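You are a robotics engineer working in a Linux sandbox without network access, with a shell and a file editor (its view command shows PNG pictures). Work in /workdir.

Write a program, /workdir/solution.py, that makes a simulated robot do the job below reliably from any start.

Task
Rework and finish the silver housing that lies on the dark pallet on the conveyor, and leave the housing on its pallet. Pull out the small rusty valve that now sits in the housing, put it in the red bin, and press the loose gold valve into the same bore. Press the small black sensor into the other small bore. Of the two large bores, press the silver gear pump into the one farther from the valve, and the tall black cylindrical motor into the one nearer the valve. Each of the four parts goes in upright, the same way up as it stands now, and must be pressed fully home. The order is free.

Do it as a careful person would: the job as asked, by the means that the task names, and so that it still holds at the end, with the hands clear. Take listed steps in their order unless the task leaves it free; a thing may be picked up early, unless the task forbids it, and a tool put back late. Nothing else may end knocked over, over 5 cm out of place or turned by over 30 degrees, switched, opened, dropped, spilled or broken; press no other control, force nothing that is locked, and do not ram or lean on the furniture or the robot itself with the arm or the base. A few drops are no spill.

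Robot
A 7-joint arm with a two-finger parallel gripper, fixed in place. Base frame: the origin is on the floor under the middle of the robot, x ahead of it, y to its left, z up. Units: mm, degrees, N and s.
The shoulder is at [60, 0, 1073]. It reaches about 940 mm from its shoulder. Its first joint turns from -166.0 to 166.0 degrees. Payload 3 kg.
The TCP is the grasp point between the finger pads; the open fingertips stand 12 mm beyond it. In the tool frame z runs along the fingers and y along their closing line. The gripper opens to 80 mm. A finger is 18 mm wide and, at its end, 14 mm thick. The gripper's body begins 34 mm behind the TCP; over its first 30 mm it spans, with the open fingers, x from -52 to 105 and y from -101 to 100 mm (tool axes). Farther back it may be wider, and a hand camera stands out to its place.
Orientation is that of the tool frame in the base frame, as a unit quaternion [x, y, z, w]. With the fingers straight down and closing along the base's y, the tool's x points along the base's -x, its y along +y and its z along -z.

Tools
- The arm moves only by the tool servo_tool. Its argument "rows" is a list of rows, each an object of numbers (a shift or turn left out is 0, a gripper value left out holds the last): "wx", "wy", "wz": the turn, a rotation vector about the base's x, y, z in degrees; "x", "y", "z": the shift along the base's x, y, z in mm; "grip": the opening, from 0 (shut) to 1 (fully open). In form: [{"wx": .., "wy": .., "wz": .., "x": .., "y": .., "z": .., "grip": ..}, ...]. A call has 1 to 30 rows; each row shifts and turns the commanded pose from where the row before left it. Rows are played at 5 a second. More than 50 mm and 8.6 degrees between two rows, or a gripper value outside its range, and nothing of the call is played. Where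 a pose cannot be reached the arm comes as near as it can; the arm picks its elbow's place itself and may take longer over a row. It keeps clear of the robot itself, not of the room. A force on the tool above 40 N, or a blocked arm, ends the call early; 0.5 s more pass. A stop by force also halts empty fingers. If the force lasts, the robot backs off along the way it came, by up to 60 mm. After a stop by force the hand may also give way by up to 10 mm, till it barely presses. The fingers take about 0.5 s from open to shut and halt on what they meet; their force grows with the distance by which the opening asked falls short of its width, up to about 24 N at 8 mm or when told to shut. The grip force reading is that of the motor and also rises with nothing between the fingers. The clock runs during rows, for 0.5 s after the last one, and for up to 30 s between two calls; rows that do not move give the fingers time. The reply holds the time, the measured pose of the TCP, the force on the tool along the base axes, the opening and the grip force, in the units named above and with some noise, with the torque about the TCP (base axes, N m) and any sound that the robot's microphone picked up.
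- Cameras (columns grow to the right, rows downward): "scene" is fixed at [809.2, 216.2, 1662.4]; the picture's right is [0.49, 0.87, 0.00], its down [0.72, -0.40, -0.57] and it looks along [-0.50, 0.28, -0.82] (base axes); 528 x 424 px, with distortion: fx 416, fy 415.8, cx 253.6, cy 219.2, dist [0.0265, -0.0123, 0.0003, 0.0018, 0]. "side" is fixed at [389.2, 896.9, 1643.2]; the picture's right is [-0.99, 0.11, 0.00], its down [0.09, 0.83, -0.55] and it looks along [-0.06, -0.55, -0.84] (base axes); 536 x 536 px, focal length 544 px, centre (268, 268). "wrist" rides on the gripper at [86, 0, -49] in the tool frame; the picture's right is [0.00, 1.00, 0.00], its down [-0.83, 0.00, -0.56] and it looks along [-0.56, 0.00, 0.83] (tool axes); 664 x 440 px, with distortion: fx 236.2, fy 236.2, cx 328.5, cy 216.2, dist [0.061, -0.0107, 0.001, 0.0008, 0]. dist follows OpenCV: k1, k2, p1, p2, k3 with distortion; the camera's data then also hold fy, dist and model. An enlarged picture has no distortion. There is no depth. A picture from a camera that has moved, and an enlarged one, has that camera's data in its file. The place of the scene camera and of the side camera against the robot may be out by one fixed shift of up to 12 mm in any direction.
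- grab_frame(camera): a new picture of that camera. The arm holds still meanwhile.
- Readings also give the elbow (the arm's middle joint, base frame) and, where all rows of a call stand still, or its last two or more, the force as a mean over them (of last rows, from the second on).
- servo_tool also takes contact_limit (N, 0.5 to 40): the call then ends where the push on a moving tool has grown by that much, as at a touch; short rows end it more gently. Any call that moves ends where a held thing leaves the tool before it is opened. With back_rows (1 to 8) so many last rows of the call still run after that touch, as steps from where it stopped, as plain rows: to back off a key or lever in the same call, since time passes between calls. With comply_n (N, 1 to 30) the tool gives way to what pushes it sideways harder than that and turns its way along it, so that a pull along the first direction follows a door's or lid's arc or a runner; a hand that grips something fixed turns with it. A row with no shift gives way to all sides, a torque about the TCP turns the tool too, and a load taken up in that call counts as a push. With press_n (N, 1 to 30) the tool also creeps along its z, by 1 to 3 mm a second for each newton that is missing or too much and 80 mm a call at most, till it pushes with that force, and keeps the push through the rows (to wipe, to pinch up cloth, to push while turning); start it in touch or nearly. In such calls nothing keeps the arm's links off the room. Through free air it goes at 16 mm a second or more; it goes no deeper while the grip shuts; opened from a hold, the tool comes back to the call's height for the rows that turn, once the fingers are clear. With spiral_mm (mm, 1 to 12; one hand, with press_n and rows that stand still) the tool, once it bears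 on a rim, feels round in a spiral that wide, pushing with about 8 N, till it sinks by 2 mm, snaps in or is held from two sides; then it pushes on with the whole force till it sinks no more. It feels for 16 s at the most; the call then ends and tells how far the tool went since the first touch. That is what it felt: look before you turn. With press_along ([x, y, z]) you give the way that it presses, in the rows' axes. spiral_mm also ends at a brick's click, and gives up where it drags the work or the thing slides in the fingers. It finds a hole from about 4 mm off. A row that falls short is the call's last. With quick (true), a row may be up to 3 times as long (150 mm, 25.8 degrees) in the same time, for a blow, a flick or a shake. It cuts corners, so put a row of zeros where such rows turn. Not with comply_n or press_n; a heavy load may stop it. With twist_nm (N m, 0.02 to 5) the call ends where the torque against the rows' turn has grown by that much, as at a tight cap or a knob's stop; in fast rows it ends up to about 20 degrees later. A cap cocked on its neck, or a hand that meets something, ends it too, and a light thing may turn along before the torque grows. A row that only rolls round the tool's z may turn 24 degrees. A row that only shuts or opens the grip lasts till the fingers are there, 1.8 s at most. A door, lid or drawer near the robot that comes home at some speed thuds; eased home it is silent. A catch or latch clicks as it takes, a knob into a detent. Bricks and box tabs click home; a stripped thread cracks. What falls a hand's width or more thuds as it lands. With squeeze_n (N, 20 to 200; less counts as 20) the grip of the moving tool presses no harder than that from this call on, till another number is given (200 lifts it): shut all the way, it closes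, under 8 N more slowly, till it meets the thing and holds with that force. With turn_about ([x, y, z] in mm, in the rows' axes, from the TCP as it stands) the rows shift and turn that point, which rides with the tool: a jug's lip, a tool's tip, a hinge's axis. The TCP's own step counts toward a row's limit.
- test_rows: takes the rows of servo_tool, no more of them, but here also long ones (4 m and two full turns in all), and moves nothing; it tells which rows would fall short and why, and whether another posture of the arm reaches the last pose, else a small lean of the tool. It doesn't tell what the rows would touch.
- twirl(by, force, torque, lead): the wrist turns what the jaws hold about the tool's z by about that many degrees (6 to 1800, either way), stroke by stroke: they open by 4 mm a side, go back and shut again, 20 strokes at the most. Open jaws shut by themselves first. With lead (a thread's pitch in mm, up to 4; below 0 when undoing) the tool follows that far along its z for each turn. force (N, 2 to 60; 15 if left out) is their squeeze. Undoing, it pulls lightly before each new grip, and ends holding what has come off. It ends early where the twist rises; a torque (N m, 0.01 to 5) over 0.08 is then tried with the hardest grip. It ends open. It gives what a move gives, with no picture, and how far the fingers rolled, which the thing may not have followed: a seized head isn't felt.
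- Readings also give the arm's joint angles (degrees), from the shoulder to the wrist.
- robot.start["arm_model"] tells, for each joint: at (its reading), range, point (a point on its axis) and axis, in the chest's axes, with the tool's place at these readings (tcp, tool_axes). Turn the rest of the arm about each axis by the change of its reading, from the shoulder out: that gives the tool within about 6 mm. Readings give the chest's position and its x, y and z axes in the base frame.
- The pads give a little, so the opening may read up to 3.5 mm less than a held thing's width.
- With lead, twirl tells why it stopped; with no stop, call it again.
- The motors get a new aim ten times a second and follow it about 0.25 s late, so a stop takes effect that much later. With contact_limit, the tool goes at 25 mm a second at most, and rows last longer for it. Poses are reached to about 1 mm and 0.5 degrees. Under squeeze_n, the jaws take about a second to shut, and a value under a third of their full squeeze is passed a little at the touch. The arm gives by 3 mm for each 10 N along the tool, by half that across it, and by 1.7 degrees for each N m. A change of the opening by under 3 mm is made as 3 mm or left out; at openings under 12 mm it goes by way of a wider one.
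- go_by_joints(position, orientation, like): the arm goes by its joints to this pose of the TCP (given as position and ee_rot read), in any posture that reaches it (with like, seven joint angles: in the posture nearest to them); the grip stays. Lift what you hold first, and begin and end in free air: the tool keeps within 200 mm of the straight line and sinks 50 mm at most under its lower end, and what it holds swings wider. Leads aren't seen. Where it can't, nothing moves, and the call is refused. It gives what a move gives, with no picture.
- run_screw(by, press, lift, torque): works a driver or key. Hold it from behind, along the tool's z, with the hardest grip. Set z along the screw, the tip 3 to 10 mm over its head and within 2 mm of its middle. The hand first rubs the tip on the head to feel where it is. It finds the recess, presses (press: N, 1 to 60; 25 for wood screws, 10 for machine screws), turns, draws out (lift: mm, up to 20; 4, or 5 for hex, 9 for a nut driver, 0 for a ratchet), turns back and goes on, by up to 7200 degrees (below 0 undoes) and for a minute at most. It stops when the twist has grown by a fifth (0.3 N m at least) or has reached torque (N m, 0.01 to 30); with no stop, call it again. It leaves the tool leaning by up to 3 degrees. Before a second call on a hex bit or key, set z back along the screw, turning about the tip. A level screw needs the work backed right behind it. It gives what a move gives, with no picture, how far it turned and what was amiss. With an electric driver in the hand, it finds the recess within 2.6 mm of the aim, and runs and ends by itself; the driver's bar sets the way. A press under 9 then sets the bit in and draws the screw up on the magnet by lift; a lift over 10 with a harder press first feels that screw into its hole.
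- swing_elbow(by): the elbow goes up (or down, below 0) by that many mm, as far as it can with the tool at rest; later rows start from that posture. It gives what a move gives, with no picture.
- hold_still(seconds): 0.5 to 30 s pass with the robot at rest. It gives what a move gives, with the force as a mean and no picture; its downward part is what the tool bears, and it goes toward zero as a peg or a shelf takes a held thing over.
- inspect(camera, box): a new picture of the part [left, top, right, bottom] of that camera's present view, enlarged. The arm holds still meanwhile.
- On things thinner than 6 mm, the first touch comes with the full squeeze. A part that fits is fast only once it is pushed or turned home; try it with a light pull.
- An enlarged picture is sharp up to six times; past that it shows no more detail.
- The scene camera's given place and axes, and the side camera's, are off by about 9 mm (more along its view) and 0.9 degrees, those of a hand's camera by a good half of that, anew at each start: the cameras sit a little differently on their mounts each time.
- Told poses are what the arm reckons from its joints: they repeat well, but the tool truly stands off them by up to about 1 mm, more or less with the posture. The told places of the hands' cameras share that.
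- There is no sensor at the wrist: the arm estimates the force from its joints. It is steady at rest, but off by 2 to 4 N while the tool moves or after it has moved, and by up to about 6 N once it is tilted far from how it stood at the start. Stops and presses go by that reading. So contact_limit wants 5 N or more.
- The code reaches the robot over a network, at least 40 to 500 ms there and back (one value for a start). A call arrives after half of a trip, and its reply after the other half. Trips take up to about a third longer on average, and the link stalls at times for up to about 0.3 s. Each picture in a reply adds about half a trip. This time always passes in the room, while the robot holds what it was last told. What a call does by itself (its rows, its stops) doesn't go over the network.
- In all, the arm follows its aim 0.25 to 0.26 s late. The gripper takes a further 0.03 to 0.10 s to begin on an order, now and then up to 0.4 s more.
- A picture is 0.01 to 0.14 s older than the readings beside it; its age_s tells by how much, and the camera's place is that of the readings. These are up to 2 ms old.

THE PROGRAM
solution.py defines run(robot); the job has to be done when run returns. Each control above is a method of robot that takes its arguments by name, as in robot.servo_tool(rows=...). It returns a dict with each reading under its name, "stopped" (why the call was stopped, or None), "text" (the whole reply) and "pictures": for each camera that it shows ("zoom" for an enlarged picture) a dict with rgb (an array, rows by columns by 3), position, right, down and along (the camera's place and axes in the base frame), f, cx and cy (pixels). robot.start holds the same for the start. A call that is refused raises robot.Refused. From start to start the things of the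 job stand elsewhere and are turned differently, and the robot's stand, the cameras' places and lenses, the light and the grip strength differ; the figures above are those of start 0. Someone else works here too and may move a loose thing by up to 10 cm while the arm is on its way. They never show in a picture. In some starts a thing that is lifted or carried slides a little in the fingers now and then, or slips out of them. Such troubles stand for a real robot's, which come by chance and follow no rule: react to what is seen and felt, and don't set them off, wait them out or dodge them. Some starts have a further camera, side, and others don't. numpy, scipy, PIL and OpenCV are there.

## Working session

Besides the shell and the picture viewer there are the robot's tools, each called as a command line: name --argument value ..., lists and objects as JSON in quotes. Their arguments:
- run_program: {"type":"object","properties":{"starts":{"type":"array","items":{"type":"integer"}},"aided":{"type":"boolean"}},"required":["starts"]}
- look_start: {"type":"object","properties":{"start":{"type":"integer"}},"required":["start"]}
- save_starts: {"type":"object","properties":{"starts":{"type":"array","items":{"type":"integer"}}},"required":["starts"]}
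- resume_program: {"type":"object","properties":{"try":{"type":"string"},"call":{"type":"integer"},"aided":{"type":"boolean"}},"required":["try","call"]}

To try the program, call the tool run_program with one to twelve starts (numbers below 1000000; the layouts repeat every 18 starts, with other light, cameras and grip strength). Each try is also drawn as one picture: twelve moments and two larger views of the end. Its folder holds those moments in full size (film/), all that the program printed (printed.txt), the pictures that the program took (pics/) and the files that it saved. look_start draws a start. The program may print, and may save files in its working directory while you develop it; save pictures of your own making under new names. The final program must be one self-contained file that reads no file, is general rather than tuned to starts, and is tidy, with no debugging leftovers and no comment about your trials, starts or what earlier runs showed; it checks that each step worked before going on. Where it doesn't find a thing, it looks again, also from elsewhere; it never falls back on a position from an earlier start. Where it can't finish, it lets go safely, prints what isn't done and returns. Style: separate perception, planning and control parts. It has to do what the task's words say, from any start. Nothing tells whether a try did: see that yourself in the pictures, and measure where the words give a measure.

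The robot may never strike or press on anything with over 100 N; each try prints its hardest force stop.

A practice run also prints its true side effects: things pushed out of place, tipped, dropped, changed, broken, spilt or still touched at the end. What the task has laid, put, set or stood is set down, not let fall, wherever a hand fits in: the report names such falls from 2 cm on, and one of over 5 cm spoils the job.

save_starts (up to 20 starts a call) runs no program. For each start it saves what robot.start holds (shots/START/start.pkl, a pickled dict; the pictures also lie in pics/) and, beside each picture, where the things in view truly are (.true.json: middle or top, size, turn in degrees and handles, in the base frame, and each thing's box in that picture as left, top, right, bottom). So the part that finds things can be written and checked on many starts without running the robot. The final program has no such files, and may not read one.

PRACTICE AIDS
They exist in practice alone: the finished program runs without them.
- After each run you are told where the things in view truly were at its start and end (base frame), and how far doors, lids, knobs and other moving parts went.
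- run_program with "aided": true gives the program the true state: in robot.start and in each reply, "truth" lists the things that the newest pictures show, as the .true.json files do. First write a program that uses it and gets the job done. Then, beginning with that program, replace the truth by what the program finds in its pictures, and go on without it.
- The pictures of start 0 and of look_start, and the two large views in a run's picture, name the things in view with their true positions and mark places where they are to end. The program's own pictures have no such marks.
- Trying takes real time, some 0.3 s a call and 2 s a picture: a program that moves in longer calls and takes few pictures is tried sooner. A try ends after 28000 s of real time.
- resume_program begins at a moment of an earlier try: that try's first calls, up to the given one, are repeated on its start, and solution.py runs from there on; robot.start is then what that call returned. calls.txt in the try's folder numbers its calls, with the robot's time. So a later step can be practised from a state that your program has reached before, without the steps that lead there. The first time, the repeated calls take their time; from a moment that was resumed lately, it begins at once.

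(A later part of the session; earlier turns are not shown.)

```bash
cd /workdir && cat src/a_model.py
```

```text
"""Reworks a hydraulic housing: swaps its valve and fits the sensor, the pump and the motor.

The file has five parts: geometry and models, perception, planning, control and the job.
Lengths are in mm, angles in degrees and forces in N. A pose is a 4 x 4 matrix.
"""
import heapq
import itertools
from collections import Counter
from contextlib import suppress
from dataclasses import dataclass, field, replace
from functools import cached_property, lru_cache

import cv2
import numpy as np
from scipy.fft import fft2, ifft2
from scipy.optimize import least_squares, minimize
from scipy.spatial import ConvexHull
from scipy.spatial.transform import Rotation

# ======================================================================================
# Geometry and models
# ======================================================================================

UP = np.array([0.0, 0.0, 1.0])


def pose(position=(0, 0, 0), turn=(0, 0, 0)):
    """The pose with this origin, turned by this rotation vector."""
    result = np.eye(4)
    result[:3, :3] = Rotation.from_rotvec(np.array(turn, float), degrees=True).as_matrix()
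    result[:3, 3] = position
    return result


def upright(position, yaw=0.0):
    return pose(position, (0, 0, yaw))


def carry(frame, points):
    return np.asarray(points, float) @ frame[:3, :3].T + frame[:3, 3]


def inverse(frame):
    return np.linalg.inv(frame)


def shifted(frame, by):
    result = frame.copy()
    result[:3, 3] += by
    return result


def at_height(frame, z):
    return shifted(frame, UP * (z - frame[2, 3]))


def turned(frame, pivot, turn):
    """The pose turned about this point by this rotation vector."""
    return pose(pivot, turn) @ shifted(frame, -pivot)


def gap(first, second):
    return float(np.linalg.norm(first[:3, 3] - second[:3, 3]))


def bearing(vector):
    return float(np.degrees(np.arctan2(vector[1], vector[0])))


def yaw_of(frame):
    return bearing(frame[:3, 0])


def lean_of(frame):
    return float(np.degrees(np.arccos(np.clip(frame[2, 2], -1, 1))))


def stands(frame):
    return lean_of(frame) < 6


def turn_between(start, end):
    return Rotation.from_matrix(end[:3, :3] @ start[:3, :3].T).as_rotvec(degrees=True)


def wrap(angle, low=-180.0):
    return (angle - low) % 360.0 + low


def ring(radius, z, sides=24, centre=(0, 0)):
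    angle = np.arange(sides) * 2 * np.pi / sides
    return np.c_[centre[0] + radius * np.cos(angle), centre[1] + radius * np.sin(angle),
                 np.full(sides, z)]


def cylinder(radius, bottom, top, sides=24, centre=(0, 0)):
    return np.vstack([ring(radius, bottom, sides, centre), ring(radius, top, sides, centre)])


def block(xs, ys, zs):
    return np.array(list(itertools.product(xs, ys, zs)), float)


def bevelled_block(half_x, half_y, bottom, top, bevel):
    x, y = (-half_x, half_x), (-half_y, half_y)
    inner_x, inner_y = (bevel - half_x, half_x - bevel), (bevel - half_y, half_y - bevel)
    inner_z = (bottom + bevel, top - bevel)
    return np.vstack([block(x, inner_y, inner_z), block(inner_x, y, inner_z),
                      block(inner_x, inner_y, (bottom, top))])


def hexagon(radius, bottom, top, bevel):
    return np.vstack([cylinder(radius - bevel, bottom, top, 6),
                      cylinder(radius, bottom + bevel, top - bevel, 6)])


def surface_points(solids, spacing):
    """Points spread over the faces of convex solids, with all their corners."""
    points = []
    for corners in solids:
        for triangle in corners[ConvexHull(corners).simplices]:
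            count = int(np.linalg.norm(np.ptp(triangle, axis=0)) / spacing) + 2
            shares = block(*[np.linspace(0, 1, count)] * 2, (0,))
            shares[:, 2] = 1 - shares.sum(1)
            points.append(shares[shares[:, 2] > -1e-9] @ triangle)
    points = np.vstack(points)
    _, kept = np.unique(np.round(points / spacing), axis=0, return_index=True)
    return np.vstack([points[kept], *solids])


class Shape:
    """How a thing looks that is made of convex solids, each given by its corners."""

    CREASE = np.cos(np.radians(25))

    def __init__(self, *solids, spacing=1.5):
        self.corners = np.vstack(solids)
        self.middle = UP * self.corners[:, 2].max() / 2
        self.planes, samples = [], []
        for corners in solids:
            hull = ConvexHull(corners)
            self.planes.append(np.unique(hull.equations.round(5), axis=0))
            samples.extend(self._edge_samples(hull, spacing))
        self.points, self.tangents, self.left, self.right = map(np.array, zip(*samples))
        self.creased = (self.left * self.right).sum(1) < self.CREASE

    @staticmethod
    def _edge_samples(hull, spacing):
        normals = hull.equations[:, :3]
        for facet, neighbours in enumerate(hull.neighbors):
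            for corner, other in enumerate(neighbours):
                if other > facet and normals[facet] @ normals[other] < 0.9999:
                    start, end = hull.points[np.delete(hull.simplices[facet], corner)]
                    length = np.linalg.norm(end - start)
                    count = max(1, int(length / spacing))
                    for share in (np.arange(count) + 0.5) / count:
                        yield (start + share * (end - start), (end - start) / length,
                               normals[facet], normals[other])

    def hides(self, points, eye):
        """Which of the points lie behind the shape as seen from the eye (shape's frame)."""
        hidden = np.zeros(len(points), bool)
        for planes in self.planes:
            outside = points @ planes[:, :3].T + planes[:, 3] + 0.2
            rate = (eye - points) @ planes[:, :3].T
            share = -outside / np.where(np.abs(rate) < 1e-9, 1e-9, rate)
            enters = np.where(rate < 0, share, 0).max(1).clip(0)
            leaves = np.where(rate >= 0, share, 1).min(1).clip(None, 1)
            hidden |= enters < leaves
        return hidden

    def outline(self, eye):
        """Points and tangents of the creases and silhouettes that show from the eye."""
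        sight = eye - self.points
        left, right = (sight * self.left).sum(1) > 0, (sight * self.right).sum(1) > 0
        shows = np.flatnonzero((left != right) | (left & self.creased))
        shows = shows[~self.hides(self.points[shows], eye)]
        return self.points[shows], self.tangents[shows]

    def layers(self):
        """The level edges that show from above, as (height, points, tangents) for each height."""
        points, tangents = self.outline(1e4 * UP)
        heights = np.where(np.abs(tangents[:, 2]) < 0.1, np.round(points[:, 2]), np.nan)
        groups = [heights == height for height in np.unique(heights[np.isfinite(heights)])]
        return [(points[group, 2].mean(), points[group], tangents[group]) for group in groups]


class Rims(Shape):
    """The ring faces of the housing's bores: its only edges that are matched."""

    def __init__(self, bores):
        super().__init__(*[cylinder(bore.outer, 0, RIM_HEIGHT, centre=bore.centre)
                           for bore in bores], spacing=50)
        circles = [(bore.centre, radius) for bore in bores for radius in (bore.inner, bore.outer)]
        self.points = np.vstack([ring(radius, RIM_HEIGHT, int(3 * radius), centre)
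                                 for centre, radius in circles])
        self.tangents = np.vstack([np.cross(UP, ring(1, 0, int(3 * radius)))
                                   for _, radius in circles])
        self.rim_corners = self.corners[self.corners[:, 2] > 0][::3]

    def outline(self, eye):
        return self.points, self.tangents


@dataclass(frozen=True)
class Bore:
    """A bore in the housing's frame, whose origin is the middle of the housing's underside."""
    centre: tuple
    inner: float
    outer: float


@dataclass(frozen=True, eq=False)
class Part:
    """A part in its own frame: the origin is the middle of its foot, and z is its axis."""
    name: str
    shape: Shape
    stem_radius: float
    radius: float          # of the head, which is all that stands above the stem
    height: float
    period: float          # it looks alike after this turn about its axis
    closings: range        # the directions along which the fingers may close on it
    width: float           # between the fingers
    tip_heights: tuple     # how far over its foot the fingertips may end, best first
    stations: tuple        # where along its axis it may be taken when it lies, best first

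    @property
    def opening(self):
        return min(round(2 * self.radius + 12), FULL_OPENING)

    @cached_property
    def skin(self):
        """Points all over a plain stem and head."""
        return surface_points([cylinder(self.stem_radius, 0, STEM_LENGTH, 12),
                               cylinder(self.radius, STEM_LENGTH, self.height, 12)], self.radius / 3)

    def middle(self, frame):
        return carry(frame, self.shape.middle)

    def corners(self, frame):
        return carry(frame, self.shape.corners)


RIM_HEIGHT = 50.0
STEM_LENGTH = 28.0
SEAT_HEIGHT = RIM_HEIGHT - STEM_LENGTH
SMALL_BORES = (Bore((58.0, -34.0), 9.2, 14.0), Bore((0.0, -36.0), 9.2, 14.0))
LARGE_BORES = (Bore((-45.0, 5.0), 21.2, 29.9), Bore((35.0, 18.0), 18.2, 26.9))
HOUSING = Rims(SMALL_BORES + LARGE_BORES)

VALVE_SHAPE = Shape(cylinder(7, 0, 28), cylinder(7.5, 8, 10), cylinder(7.5, 21.3, 23.3),
                    hexagon(11.55, 28, 42.8, 1.2), cylinder(3, 42, 43), spacing=1.0)
SENSOR_SHAPE = Shape(cylinder(6.8, 0, 29), cylinder(7.4, 17.5, 19.3),
                     bevelled_block(11, 10, 28.5, 48.6, 4), hexagon(4.9, 48.6, 52.5, 0.9),
                     bevelled_block(6, 4, 35, 43.5, 1.2) + (0, -10, 0), spacing=1.0)
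PUMP_SHAPE = Shape(cylinder(19, 0, 28), cylinder(19.4, 11.5, 14),
                   np.vstack([cylinder(30.9, 29.3, 35.1), ring(29.7, 36.5)]),
                   bevelled_block(25, 22, 36.6, 72.5, 8), cylinder(12, 72, 74),
                   hexagon(7.5, 74, 81.9, 1.4),
                   *[cylinder(3.4, 71, 74.5, 16, (x, y)) for x in (-16, 16) for y in (-13, 13)])
MOTOR_SHAPE = Shape(cylinder(16, 0, 28), cylinder(30.8, 28, 39.7), cylinder(28.8, 39.7, 97.3),
                    np.vstack([cylinder(29.3, 97.3, 107), ring(26.5, 113.3)]),
                    cylinder(11, 113.3, 118.5), hexagon(7.5, 118.5, 126.2, 0.7), spacing=2.5)

VALVE = Part("gold valve", VALVE_SHAPE, 7, 11.6, 43, 60, range(30, 360, 60), 20, (30,), (38, 33, 44))
OLD_VALVE = replace(VALVE, name="rusty valve")
SENSOR = Part("sensor", SENSOR_SHAPE, 7, 14, 53, 180, range(0, 360, 90), 21, (30, 36), (40, 45, 34))
PUMP = Part("gear pump", PUMP_SHAPE, 19, 31, 82, 180, range(0, 360, 90), 60, (44, 54), (52, 62))
MOTOR = Part("motor", MOTOR_SHAPE, 16, 32, 127, 60, range(0, 360, 15), 60, (87, 96), (96, 104, 70))
NEW_PARTS = (VALVE, SENSOR, PUMP, MOTOR)
ALL_PARTS = (MOTOR, PUMP, SENSOR, OLD_VALVE, VALVE)

# The bin's frame has its origin in the middle of its underside and its low front towards -x.
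BIN_SOLID = np.vstack([block((-85, 85), (-55, 55), (0, 40)), block((-50, 85), (-55, 55), (78,))])
BIN = Shape(BIN_SOLID, spacing=4)
BIN_WALLS = Shape(BIN_SOLID * (1, 0.02, 1) + (0, 52, 0), BIN_SOLID * (1, 0.02, 1) - (0, 52, 0),
                  block((82, 85), (-55, 55), (0, 78)), block((-85, -82), (-55, 55), (0, 40)),
                  spacing=200)
BIN_FLOOR = 3.5

# The hand, in the tool's frame.
FULL_OPENING = 80.0
FINGERTIP = 12.0
FINGER_HALF_WIDTH = 9.0
HAND_CAMERA = np.array([86.0, 0.0, -49.0])
PALM = 34.0                # the hand's body begins this far behind the TCP
HAND_BODY = (np.vstack([block((-33, 33), (-95, 95), (-PALM,)),
                        block((-33, 33), (-102, 102), (-110, -44))]),
             block((-53, -29), (-25, 25), (-82, -45)), block((78, 108), (-15, 15), (-84, -49)),
             block((28, 85), (-6, 6), (-100, -68)))
WRIST = (cylinder(46, -200, -105, 12), cylinder(56, -280, -160, 12))


def fingers(opening):
    """The solids of both fingers: a pad, a shank and a slide each."""
    half = opening / 2
    pad = block((-9, 9), (half, half + 14), (-8, FINGERTIP))
    shank = np.vstack([block((-9, 9), (half + 1, half + 15), (-8,)),
                       block((-10.5, 10.5), (half + 1, half + 27), (-PALM, -24))])
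    slide = block((-19, 19), (half + 1, half + 27), (-PALM, -23))
    return [solid * (1, side, 1) for solid in (pad, shank, slide) for side in (1, -1)]


@dataclass(frozen=True)
class Column:
    """An upright obstacle over a rectangle that is widened all round by `rounding`."""
    frame: np.ndarray
    half: tuple
    top: float
    rounding: float = 0.0
    bottom: float = -1e4


def slab(frame, xs, ys, top, bottom=-1e4):
    """The column between these limits in an upright frame."""
    middle = frame @ pose((np.mean(xs), np.mean(ys), 0))
    return Column(middle, (np.ptp(xs) / 2, np.ptp(ys) / 2), frame[2, 3] + top, 0.0,
                  frame[2, 3] + bottom)


def footprint(part, frame):
    """The column that a standing or fallen part takes up."""
    top = part.corners(frame)[:, 2].max()
    half_length = part.height / 2 * np.linalg.norm(frame[:2, 2])
    if half_length < 0.13 * part.height:
        return Column(upright(part.middle(frame)), (half_length, 0), top, part.radius)
    middle = upright(part.middle(frame), bearing(frame[:3, 2]))
    return Column(middle, (half_length + part.radius * abs(frame[2, 2]), part.radius), top)


# The conveyor's frame has its origin under the housing, x along the line and y away from the robot.
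USUAL_HEIGHTS = (876, 836, 916, 796, 956)       # of the pallet's top, in the order searched
PALLET_HALF = (120, 125)
PALLET = Shape(block((-119, 119), (-124, 124), (-16, -2)), spacing=300)
TRAY_DEPTH = 66
LINE = (-2000, 2000)


@dataclass
class World:
    """Where things were last seen. A part that is held or lost is not among `parts`."""
    housing: np.ndarray
    parts: dict = field(default_factory=dict)
    bin: np.ndarray = None
    bores: dict = field(default_factory=dict)
    last_rest: dict = field(default_factory=dict)      # of the parts that are held or lost
    pressed: set = field(default_factory=set)

    @property
    def conveyor(self):
        place, yaw = self.housing[:3, 3], yaw_of(self.housing)
        return upright(place, yaw + 90 * round(wrap(bearing(place) - 90 - yaw) / 90))

    def seat(self, bore):
        """The pose of a part that is home in this bore."""
        return self.housing @ pose((*bore.centre, SEAT_HEIGHT))

    def assign_bores(self, valve_bore):
        nearer, farther = sorted(LARGE_BORES, key=lambda bore: gap(self.seat(bore),
                                                                   self.seat(valve_bore)))
        other, = (bore for bore in SMALL_BORES if bore != valve_bore)
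        self.bores = {OLD_VALVE: valve_bore, VALVE: valve_bore, SENSOR: other, PUMP: farther,
                      MOTOR: nearer}

    def in_bore(self, part):
        if part not in self.parts or part not in self.bores:
            return False
        foot = self.parts[part][:3, 3] - self.seat(self.bores[part])[:3, 3]
        return (np.linalg.norm(foot[:2]) < 5 and foot[2] < STEM_LENGTH - 5
                and lean_of(self.parts[part]) < 15)

    def in_bin(self, part):
        if part not in self.parts or self.bin is None:
            return False
        middle = carry(inverse(self.bin), part.middle(self.parts[part]))
        return all(np.abs(middle) < (82, 52, 40))

    def is_seated(self, frame):
        return any(gap(frame, self.seat(bore)) < 10 for bore in SMALL_BORES + LARGE_BORES)

    def is_taken(self, point):
        """Whether a known part is at this point."""
        return any(np.linalg.norm(part.middle(frame) - point) < part.radius
                   for part, frame in self.parts.items())

    def is_done(self, part):
        return self.in_bin(part) if part is OLD_VALVE else part in self.pressed

    def waiting(self):
        return [part for part in (OLD_VALVE, *NEW_PARTS)
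                if self.bores and part in self.parts and not self.is_done(part)]

    def remove(self, part):
        self.last_rest[part] = self.parts.pop(part)
        self.pressed.discard(part)

    def supports(self):
        """The level tops on which a thing can rest, the pallet first."""
        line = self.conveyor
        x, y = PALLET_HALF
        tops = (((-95, 95), -TRAY_DEPTH), ((-130, -95), -16), ((-163, -130), 0), ((95, 130), -16),
                ((130, 163), 0), ((163, 400), -17))
        return [slab(line, (-x, x), (-y, y), 0), slab(self.housing, (-85, 85), (-55, 55), 22),
                *(slab(line, LINE, across, top) for across, top in tops)]

    def fixtures(self):
        """All that stands on the conveyor besides the parts."""
        columns = self.supports() + [slab(self.housing, (-100, 100), (-72, 72), 12)]
        columns += [Column(self.seat(bore), (0, 0), self.housing[2, 3] + RIM_HEIGHT, bore.outer)
                    for bore in SMALL_BORES + LARGE_BORES]
        if self.bin is not None:
            columns += [slab(self.bin, (-85, 85), (-55, -50), 78),
                        slab(self.bin, (-85, 85), (50, 55), 78),
                        slab(self.bin, (80, 85), (-55, 55), 78),
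                        slab(self.bin, (-85, -80), (-55, 55), 42)]
        return columns

    def machinery(self):
        """What rises behind the conveyor or hangs over it."""
        line = self.conveyor
        return [slab(line, LINE, (240, 1000), 1000), slab(line, (170, 2000), (195, 1000), 1000),
                slab(line, (270, 360), (100, 200), 1000, 330),
                slab(line, (300, 600), (135, 200), 1000, 70)]

    def obstacles(self, but=None):
        return self.fixtures() + [footprint(part, frame) for part, frame in self.parts.items()
                                  if part is not but]

    def blockers(self, but=None):
        """The shapes that may hide a thing, with their poses."""
        shapes = [(part.shape, frame) for part, frame in self.parts.items() if part is not but]
        if but is HOUSING:
            return shapes
        shapes += [(HOUSING, self.housing), (PALLET, self.conveyor)]
        return shapes if self.bin is None else shapes + [(BIN_WALLS, self.bin)]


class Setback(Exception):
    """A step did not go as planned; the job goes on from a fresh look."""


class OutOfReach(Setback):
    """The arm does not get somewhere from its present posture."""


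class NoRoom(Setback):
    """A part cannot be handled while the others are where they are."""
```

```bash
cd /workdir && cat src/e_job.py
```

```text
# ======================================================================================
# The job
# ======================================================================================

HOME_TOLERANCE = 1.5
WIDTH_TOLERANCE = 6.0
TRIES = 8                  # after which a part is given up
# Where the foot is tried, from the bore's middle, when it catches on the rim.
PECKS = np.vstack([NO_SHIFT, ring(1.8, 0, 6)[[0, 3, 1, 4, 2, 5]], ring(3.5, 0, 8)])


class Job:
    """What looking and working share: the robot, the world and the part in the hand."""

    def __init__(self, robot):
        self.arm = Arm(robot)
        self.cameras = Cameras(robot, self.arm)
        self.world = None
        self.part = self.grasp = None

    @property
    def held_frame(self):
        return self.arm.pose @ self.grasp.held

    def holding_at(self, frame):
        """The tool's pose that puts the held part at this pose."""
        return frame @ inverse(self.grasp.held)

    def follow_route(self, goal):
        load = None if self.part is None else self.part.corners(self.grasp.held)
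        for waypoint in route(self.world, self.arm.pose, goal, load):
            self.arm.move(waypoint, 35 if load is None else 22)

    def untwist(self):
        """Withdraws the hand as far as the arm can, and there gives the arm a fresh posture."""
        rest = rest_pose(self.world)
        with suppress(OutOfReach):
            self.follow_route(shifted(self.arm.pose, rest[:3, 3] - self.arm.pose[:3, 3]))
        self.arm.untwist(rest)

    def travel(self, goal):
        """Goes up and across to a pose over the goal."""
        try:
            self.follow_route(goal)
        except OutOfReach:
            self.untwist()
            self.follow_route(goal)


class Scout:
    """Moves the hand camera about to keep the world up to date."""

    def __init__(self, job):
        self.job, self.arm, self.cameras = job, job.arm, job.cameras
        self.sightings = []
        self.survey_poses = []
        self.last_survey = {}      # for each part, the last pictures in which it was in its place

    @property
    def world(self):
        return self.job.world

    def spot_housing(self):
        """A rough pose of the housing from any camera. Moves the arm while none shows it."""
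        for lookout in (self.arm.pose, *lookouts(self.arm.pose)):
            self.arm.move(lookout)
            views = {name: self.cameras.wide(name) for name in self.cameras.first}
            for height in USUAL_HEIGHTS:
                guesses = [(score, name, guess) for name, view in views.items()
                           for score, guess in spot_housing(view, height)]
                for _, name, guess in sorted(guesses, key=lambda entry: -entry[0])[:3]:
                    view = self.cameras.close_up(carry(guess, HOUSING.corners), 40, name)
                    support, frame = sight_housing(view, guess)
                    if support > SURE:
                        return frame
        raise Setback("the housing is not in sight")

    def find_housing(self):
        """Locates the housing and, by looking at it from several sides, the hand camera."""
        rough = self.spot_housing()
        self.job.world = self.world or World(rough)
        self.world.housing, self.sightings = rough, []
        visited = 0
        while visited < len(poses := calibration_poses(self.world)):
            self.job.travel(poses[visited])
            visited += 1
            corners = carry(self.world.housing, HOUSING.rim_corners)
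            view = self.cameras.close_up(corners, 25 if self.sightings else 70)
            support, frame = sight_housing(view, self.world.housing)
            if support > SURE:
                self.world.housing = self.world.housing if self.sightings else frame
                self.sightings.append((view, view.project(carry(frame, HOUSING.rim_corners))))
        self.calibrate(height_doubt=30)

    def calibrate(self, height_doubt):
        if len(self.sightings) >= 3:
            support, housing, mount = calibrate(self.sightings, self.world.housing,
                                                self.cameras.mount, height_doubt)
            if support > SURE:
                self.world.housing, self.cameras.mount = housing, mount
                return
        self.sightings = []
        raise Setback("the views of the housing do not agree")

    def check_housing(self, others=()):
        """Follows a small shift of the housing. Tells whether it is still seen there."""
        view = self.cameras.close_up(carry(self.world.housing, HOUSING.rim_corners), 12)
        support, frame = fit_pose(HOUSING, self.world.housing, [view], RESTING,
                                  [*self.world.blockers(but=HOUSING), *others], blur=0.3)
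        if support > SURE:
            self.world.housing = frame
        return support > SURE

    def share_seen(self, part, frame, tool):
        lens = self.cameras.lens(tool=tool)
        return lens.share_in_view(part.shape, frame, self.world.blockers(but=part))

    def viewpoints(self, part, frame):
        """Poses from which the part would show well: the present one if it will do, then others."""
        enough = 0.55 if self.world.is_seated(frame) else 0.8
        if self.share_seen(part, frame, self.arm.pose) > enough:
            yield self.arm.pose
        head = carry(frame, part.height * UP)
        poses = viewing_poses(self.world, head, (0, 45, -45, 90, -90, 135), 170, 25)
        yield from sorted(poses or ring_of_views(self.world, head),
                          key=lambda tool: -round(self.share_seen(part, frame, tool), 1))

    def sight(self, part, guess):
        """Takes a close look for the part about the guess, from where the hand is."""
        view = self.cameras.close_up(part.corners(guess), 8)
        return sight_part(part, guess, [view], self.world.blockers(but=part))

    def examine(self, part, guess):
        """Notes the part's pose if it is seen about the guess, and tells whether it was."""
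        for tool in itertools.islice(self.viewpoints(part, guess), 2):
            if gap(tool, self.arm.pose) > 1:
                self.job.travel(tool)
            support, frame = self.sight(part, guess)
            if support > SURE:
                self.world.parts[part] = frame
                return True
        return False

    def examine_spot(self, part, spot):
        """Looks from three sides for the part near this point, however it may lie."""
        proxy = upright(spot - part.shape.middle / 2)
        poses = sorted(ring_of_views(self.world, spot),
                       key=lambda tool: -round(1.5 * self.share_seen(part, proxy, tool)))
        views = []
        for tool in poses[:3]:
            self.job.travel(tool)
            views.append(self.cameras.close_up(spot[None], part.height / 2 + 30))
        if not views:
            return 0, proxy
        others = self.world.blockers(but=part)
        _, frame = sight_fallen(part, spot, views, others)
        support, frame = sight_part(part, settled(self.world, part, frame), views, others)
        return 0 if self.world.is_taken(part.middle(frame)) else support, frame

    def survey(self):
        """Wide pictures of the workplace, from the same poses each time."""
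        self.survey_poses = self.survey_poses or survey_poses(self.world)
        views = []
        for tool in self.survey_poses:
            self.job.travel(tool)
            self.arm.move(tool, tolerance=1)
            views.append(self.cameras.wide())
        return views

    def take_stock(self):
        """Checks that everything is where it was, and searches for what is not."""
        if self.sightings:
            self.job.travel(self.overviews((0, 45, 90))[0])
        if not (self.sightings and self.check_housing()):
            self.find_housing()
        world = self.world
        wanted = [part for part in ALL_PARTS if not world.in_bin(part) or part is not OLD_VALVE]
        for part in wanted:
            if part in world.parts and not self.examine(part, world.parts[part]):
                world.remove(part)
        if world.bin is None:
            self.find_bin()
        survey = self.survey()
        for part in wanted:
            if part not in world.parts and part in self.last_survey:
                self.search_changes(part, survey)
        for sides in ((0, 90), (-60, 45, 150)):
            if lost := [part for part in wanted if part not in world.parts]:
                self.search_pallet(lost, sides)
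        self.last_survey.update(dict.fromkeys(world.parts, survey))

    def search_changes(self, part, survey):
        """Looks for a lost part where the pictures have changed since it was in its place."""
        world = self.world
        last = part.middle(world.last_rest[part])
        changes = spot_changes(part, self.last_survey[part], survey, resting_points(world, part))
        spots = sorted(itertools.islice(changes, 5),
                       key=lambda spot: np.linalg.norm((spot - last)[:2]) < part.radius + 8)
        best_support = SURE
        for spot in (*spots, last):
            support, frame = self.examine_spot(part, spot)
            if support > best_support:
                best_support, found = support, frame
            if support > CERTAIN:
                break
        if best_support > SURE:
            world.parts[part] = found

    def overviews(self, sides):
        middle = carry(self.world.conveyor, 40 * UP)
        return viewing_poses(self.world, middle, sides, 290, 20)

    def search_pallet(self, lost, sides):
        """Looks for parts that stand on the pallet or in their bores."""
        views = []
        for tool in self.overviews(sides):
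            self.job.travel(tool)
            views.append(self.cameras.wide())
        for part in lost:
            any(self.examine(part, guess) for guess in self.guesses(part, views))

    def guesses(self, part, views):
        world = self.world
        if part is OLD_VALVE and not world.bores:
            for bore in SMALL_BORES:
                world.assign_bores(bore)
                yield world.seat(bore)
            world.bores = {}
            return
        taken = Obstacles([footprint(other, frame) for other, frame in world.parts.items()]
                          + [slab(world.housing, (-90, 90), (-60, 60), 1)])
        pallet = Obstacles(world.supports()[:1])

        def allowed(points):
            return (pallet.offsets(points)[0][0] < 0) & (taken.offsets(points)[0].min(0) > 5)

        for _, guess in spot_standing(part, views, world.housing[:3, 3], allowed):
            yield guess
        if part in world.bores and not world.is_taken(part.middle(world.seat(world.bores[part]))):
            yield world.seat(world.bores[part])

    def check_bin(self, guess, others=()):
        view = self.cameras.close_up(carry(guess, BIN.corners), 20)
        support, frame = sight_bin(guess, view, others)
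        if support > SURE:
            self.world.bin = frame
        return support > SURE

    def bin_guesses(self):
        """Where to look for the bin: where it was, where a fixed camera sees red, along the line."""
        line = shifted(self.world.conveyor, -TRAY_DEPTH * UP)
        if self.world.bin is not None:
            yield self.world.bin[:3, 3]
        for name in self.cameras.first:
            for guess in spot_bin(self.cameras.wide(name), line[2, 3]):
                along, across, _ = carry(inverse(line), guess[:3, 3])
                if abs(across) < 120:
                    yield carry(line, (along, 0, 0))
        yield from carry(line, block((300, 500, -300, -500), (0,), (0,)))

    def find_bin(self):
        for place in self.bin_guesses():
            for tool in viewing_poses(self.world, place, (0, -45, 45), 270, 15)[:2]:
                self.job.travel(tool)
                if any(map(self.check_bin, spot_bin(self.cameras.wide(), place[2]))):
                    return
        raise Setback("the red bin is not in sight")


class Fitter:
    """Handles the parts."""

    def __init__(self, job, scout):
        self.job, self.scout, self.arm = job, scout, job.arm
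        self.blocked = []          # poses that the hand has failed to get down to

    @property
    def world(self):
        return self.job.world

    def touch(self, part, point, force, depth):
        """Pushes shut fingertips down on this point. Gives the height at which they were stopped."""
        tool = pressing_pose(self.world, part, point, self.arm.pose)
        if tool is None:
            raise NoRoom("the fingertips have no room to press")
        self.job.travel(tool)
        self.arm.grip(0)
        self.arm.move(shifted(tool, 12 * UP), 20, tolerance=0.8)
        self.arm.feel(shifted(tool, -depth * UP), force, 1.5)
        height = self.arm.pose[2, 3] - tip_depth(self.arm.pose)
        self.arm.move(shifted(tool, 20 * UP), 15, tolerance=5)
        return height

    def feel_height(self):
        """Settles the housing's height, which pictures tell least well, by touching an empty rim."""
        bore = self.world.bores[SENSOR]
        rim = carry(self.world.seat(bore), STEM_LENGTH * UP)
        rise = self.touch(None, rim, TOUCH, 10) - rim[2]
        if abs(rise) < 6:
            self.world.housing = shifted(self.world.housing, rise * UP)
            self.world.parts = {part: shifted(frame, rise * UP)
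                                for part, frame in self.world.parts.items()}
            self.scout.calibrate(height_doubt=0.01)

    def choose(self, options, in_hand=False):
        """The first of the moves that the arm itself finds within its reach."""
        refused = set()
        for move in itertools.islice(options, 3000):
            grasp, release = move.grasp.tool, move.release
            keys = posture_key(grasp), posture_key(grasp) + posture_key(release)
            if refused.isdisjoint(keys):
                approach = [] if in_hand else [*route(self.world, self.arm.pose, grasp), grasp]
                carried = [shifted(grasp, 60 * UP), shifted(release, 60 * UP), release]
                if self.arm.can_follow(approach + carried[in_hand:]):
                    return move
                refused.add(keys[in_hand or self.arm.can_follow(approach)])
            if len(refused) > 60:
                break
        raise NoRoom("no grasp has room and is within reach")

    def aim(self, part, grasp):
        """The grasp, corrected by a look from where the hand is."""
        known = self.world.parts[part]
        if self.scout.share_seen(part, known, self.arm.pose) < 0.45:
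            return grasp
        support, frame = self.scout.sight(part, known)
        shift = part.middle(frame) - part.middle(known)
        if support < SURE or np.linalg.norm(shift) > 3:
            raise Setback(f"the {part.name} is no longer where it was")
        self.world.parts[part] = shifted(known, shift)
        return replace(grasp, tool=shifted(grasp.tool, shift))

    def over(self, part, tool):
        """This pose of the tool, raised until the fingertips are clear of the part."""
        top = footprint(part, self.world.parts[part]).top
        return at_height(tool, top + 12 + tip_depth(tool) + 40 * abs(tool[2, 1]))

    def pick(self, part, grasp):
        self.job.travel(grasp.tool)
        grasp = self.aim(part, grasp)
        self.arm.grip(grasp.opening)
        self.arm.move(self.over(part, grasp.tool), 25, tolerance=1)
        grasp = self.aim(part, grasp)
        if not self.arm.feel(grasp.tool, step=3):
            self.arm.move(grasp.tool, 4, tolerance=0.6)
        elif gap(self.arm.pose, grasp.tool) > 3:
            self.blocked.append(grasp.tool)
            raise Setback(f"the hand met something on its way down to the {part.name}")
        self.arm.grip(0)
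        if abs(self.arm.opening - grasp.width) > WIDTH_TOLERANCE:
            self.arm.grip(grasp.opening)
            raise Setback(f"the fingers have not closed on the {part.name} as planned")
        self.world.remove(part)
        self.job.part = part
        self.job.grasp = replace(grasp, held=inverse(self.arm.pose) @ grasp.tool @ grasp.held)
        self.arm.move(shifted(grasp.tool, (STEM_LENGTH + 7) * UP), 8)
        self.check_hold()

    def check_hold(self):
        """Measures how the part sits in the fingers. Tells whether it has swung there."""
        part, grasp, tool = self.job.part, self.job.grasp, self.arm.pose
        if not self.holds():
            raise Setback(f"the {part.name} is not in the fingers")
        held = grasp.held
        for most_swing in (12, 60):
            corners = np.vstack([part.corners(tool @ pose(turn=(0, swing, 0)) @ grasp.held)
                                 for swing in (12 - most_swing, 0, most_swing - 12)])
            view = self.job.cameras.close_up(np.vstack([corners, corners - 15 * UP]), 3)
            support, seen = sight_held(part, tool, grasp.held, view, self.world.blockers(), most_swing)
            if support > SURE:
                held = seen
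                break
        self.job.grasp = replace(grasp, tool=tool, held=held, cost=0)
        return grasp.held[:3, 2] @ held[:3, 2] < np.cos(np.radians(3))

    def holds(self):
        return abs(self.arm.opening - self.job.grasp.width) < WIDTH_TOLERANCE

    def plan_release(self, targets):
        """The best of the targets for the part as it is held now."""
        part, grasp = self.job.part, replace(self.job.grasp, tool=self.arm.pose)
        options = moves(self.world, part, [grasp], targets(self.world, part, self.job.held_frame),
                        in_hand=True)
        return self.choose(options, in_hand=True).target

    def bring_over(self, targets):
        """Carries the part until it is over a target, planning anew if it swings in the fingers."""
        for _ in range(3):
            target = self.plan_release(targets)
            self.job.travel(self.job.holding_at(shifted(target.frame, STEM_LENGTH * UP)))
            if not self.check_hold():
                return target
        raise Setback(f"the {self.job.part.name} keeps swinging in the fingers")

    def let_go(self):
        part = self.job.part
        self.world.parts[part] = self.job.held_frame
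        self.job.part = None
        self.arm.grip(self.job.grasp.loosened(part))
        self.arm.move(self.over(part, self.arm.pose), 10, tolerance=5)

    def set_down(self, frame):
        """Lowers the held part to this pose or until it is borne, and lets go."""
        self.arm.move(self.job.holding_at(shifted(frame, 20 * UP)), 15, tolerance=1)
        self.arm.feel(self.job.holding_at(shifted(frame, -4 * UP)), step=2.5)
        self.let_go()

    def insert(self, target):
        """Finds the bore with the held part's foot and pushes the part in."""
        job, part = self.job, self.job.part
        seat = self.world.seat(self.world.bores[part])
        rim = seat[2, 3] + STEM_LENGTH
        self.arm.move(job.holding_at(at_height(target, rim + 15)), 15, tolerance=1)
        self.check_hold()
        self.scout.check_housing([(part.shape, job.held_frame)])
        shift = self.world.seat(self.world.bores[part])[:3, 3] - seat[:3, 3]
        for peck in PECKS:
            place = shifted(target, shift + peck)
            self.arm.move(job.holding_at(at_height(place, rim + 4)), 4, tolerance=0.5)
            self.arm.feel(job.holding_at(shifted(place, -6 * UP)))
            self.check_hold()
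            if job.held_frame[2, 3] < rim - 8:
                self.let_go()
                self.world.parts[part] = shifted(at_height(target, seat[2, 3]), shift)
                return
        raise Setback(f"the {part.name} does not enter its bore")

    def press_home(self, part):
        seat = self.world.seat(self.world.bores[part])
        home = carry(seat, part.height * UP)
        short = self.touch(part, home, PRESS, 28) - home[2]
        if not -4 < short < HOME_TOLERANCE:
            raise Setback(f"the {part.name} is not home")
        self.world.parts[part] = upright(seat[:3, 3], yaw_of(self.world.parts[part]))
        self.world.pressed.add(part)

    def discard(self, target):
        part, expected = self.job.part, self.world.bin
        if not self.scout.check_bin(expected, [(part.shape, self.job.held_frame)]):
            self.scout.find_bin()
        if gap(expected, self.world.bin) > 1:
            target = self.bring_over(bin_targets)
        self.set_down(target.frame)
        if not self.scout.examine(part, self.world.parts[part]):
            self.world.remove(part)

    def work_on(self, part):
        """Puts the part where the job wants it, or else where it can be taken better."""
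        if part is OLD_VALVE or not self.world.in_bore(part):
            frame = self.world.parts[part]
            untried = [grasp for grasp in grasps(part, frame)
                       if not any(alike(grasp.tool, tool) for tool in self.blocked)]
            options = moves(self.world, part, untried, all_targets(self.world, part, frame))
            self.pick(part, self.choose(options).grasp)
            target = self.bring_over(all_targets)
            if not target.final:
                return self.set_down(target.frame)
            if part is OLD_VALVE:
                return self.discard(target)
            self.insert(target.frame)
        self.press_home(part)

    def empty_hand(self):
        """Sets down what the hand still holds, draws it up and opens it."""
        job = self.job
        if job.part is not None:
            self.arm.grip(0)
        if job.part is not None and self.holds():
            with suppress(NoRoom):
                self.arm.move(shifted(self.arm.pose, 30 * UP), 10, tolerance=10)
                self.set_down(self.bring_over(spare_targets).frame)
        if job.part is not None and self.arm.opening > 5:
            self.arm.feel(shifted(self.arm.pose, -300 * UP), step=3)
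            self.arm.grip(min(self.arm.opening + 12, FULL_OPENING))
        job.part = None
        if job.world is not None:
            job.travel(self.arm.pose)
            if self.arm.twisted:
                job.untwist()
        self.arm.grip(FULL_OPENING)


def run(robot):
    job = Job(robot)
    scout = Scout(job)
    fitter = Fitter(job, scout)
    tries, stuck, height_felt = Counter(), set(), False
    while tries[None] < TRIES:
        part = None
        try:
            fitter.empty_hand()
            scout.take_stock()
            waiting = [part for part in job.world.waiting()
                       if part not in stuck and tries[part] < TRIES]
            if job.world.in_bore(OLD_VALVE) and OLD_VALVE not in waiting and VALVE in waiting:
                waiting.remove(VALVE)
            if not waiting:
                break
            if not height_felt:
                height_felt = True
                fitter.feel_height()
            part = next_part(job.world, waiting)
            tries[part] += 1
            fitter.work_on(part)
            stuck.clear()
        except (Setback, robot.Refused) as setback:
            print(f"Setback: {setback}")
            tries[None] += part is None
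            if isinstance(setback, NoRoom):
                stuck.add(part)
    undone = [part.name for part in ALL_PARTS if not (job.world and job.world.is_done(part))]
    print("Not done: " + ", ".join(undone) if undone else "The housing is finished.")
```

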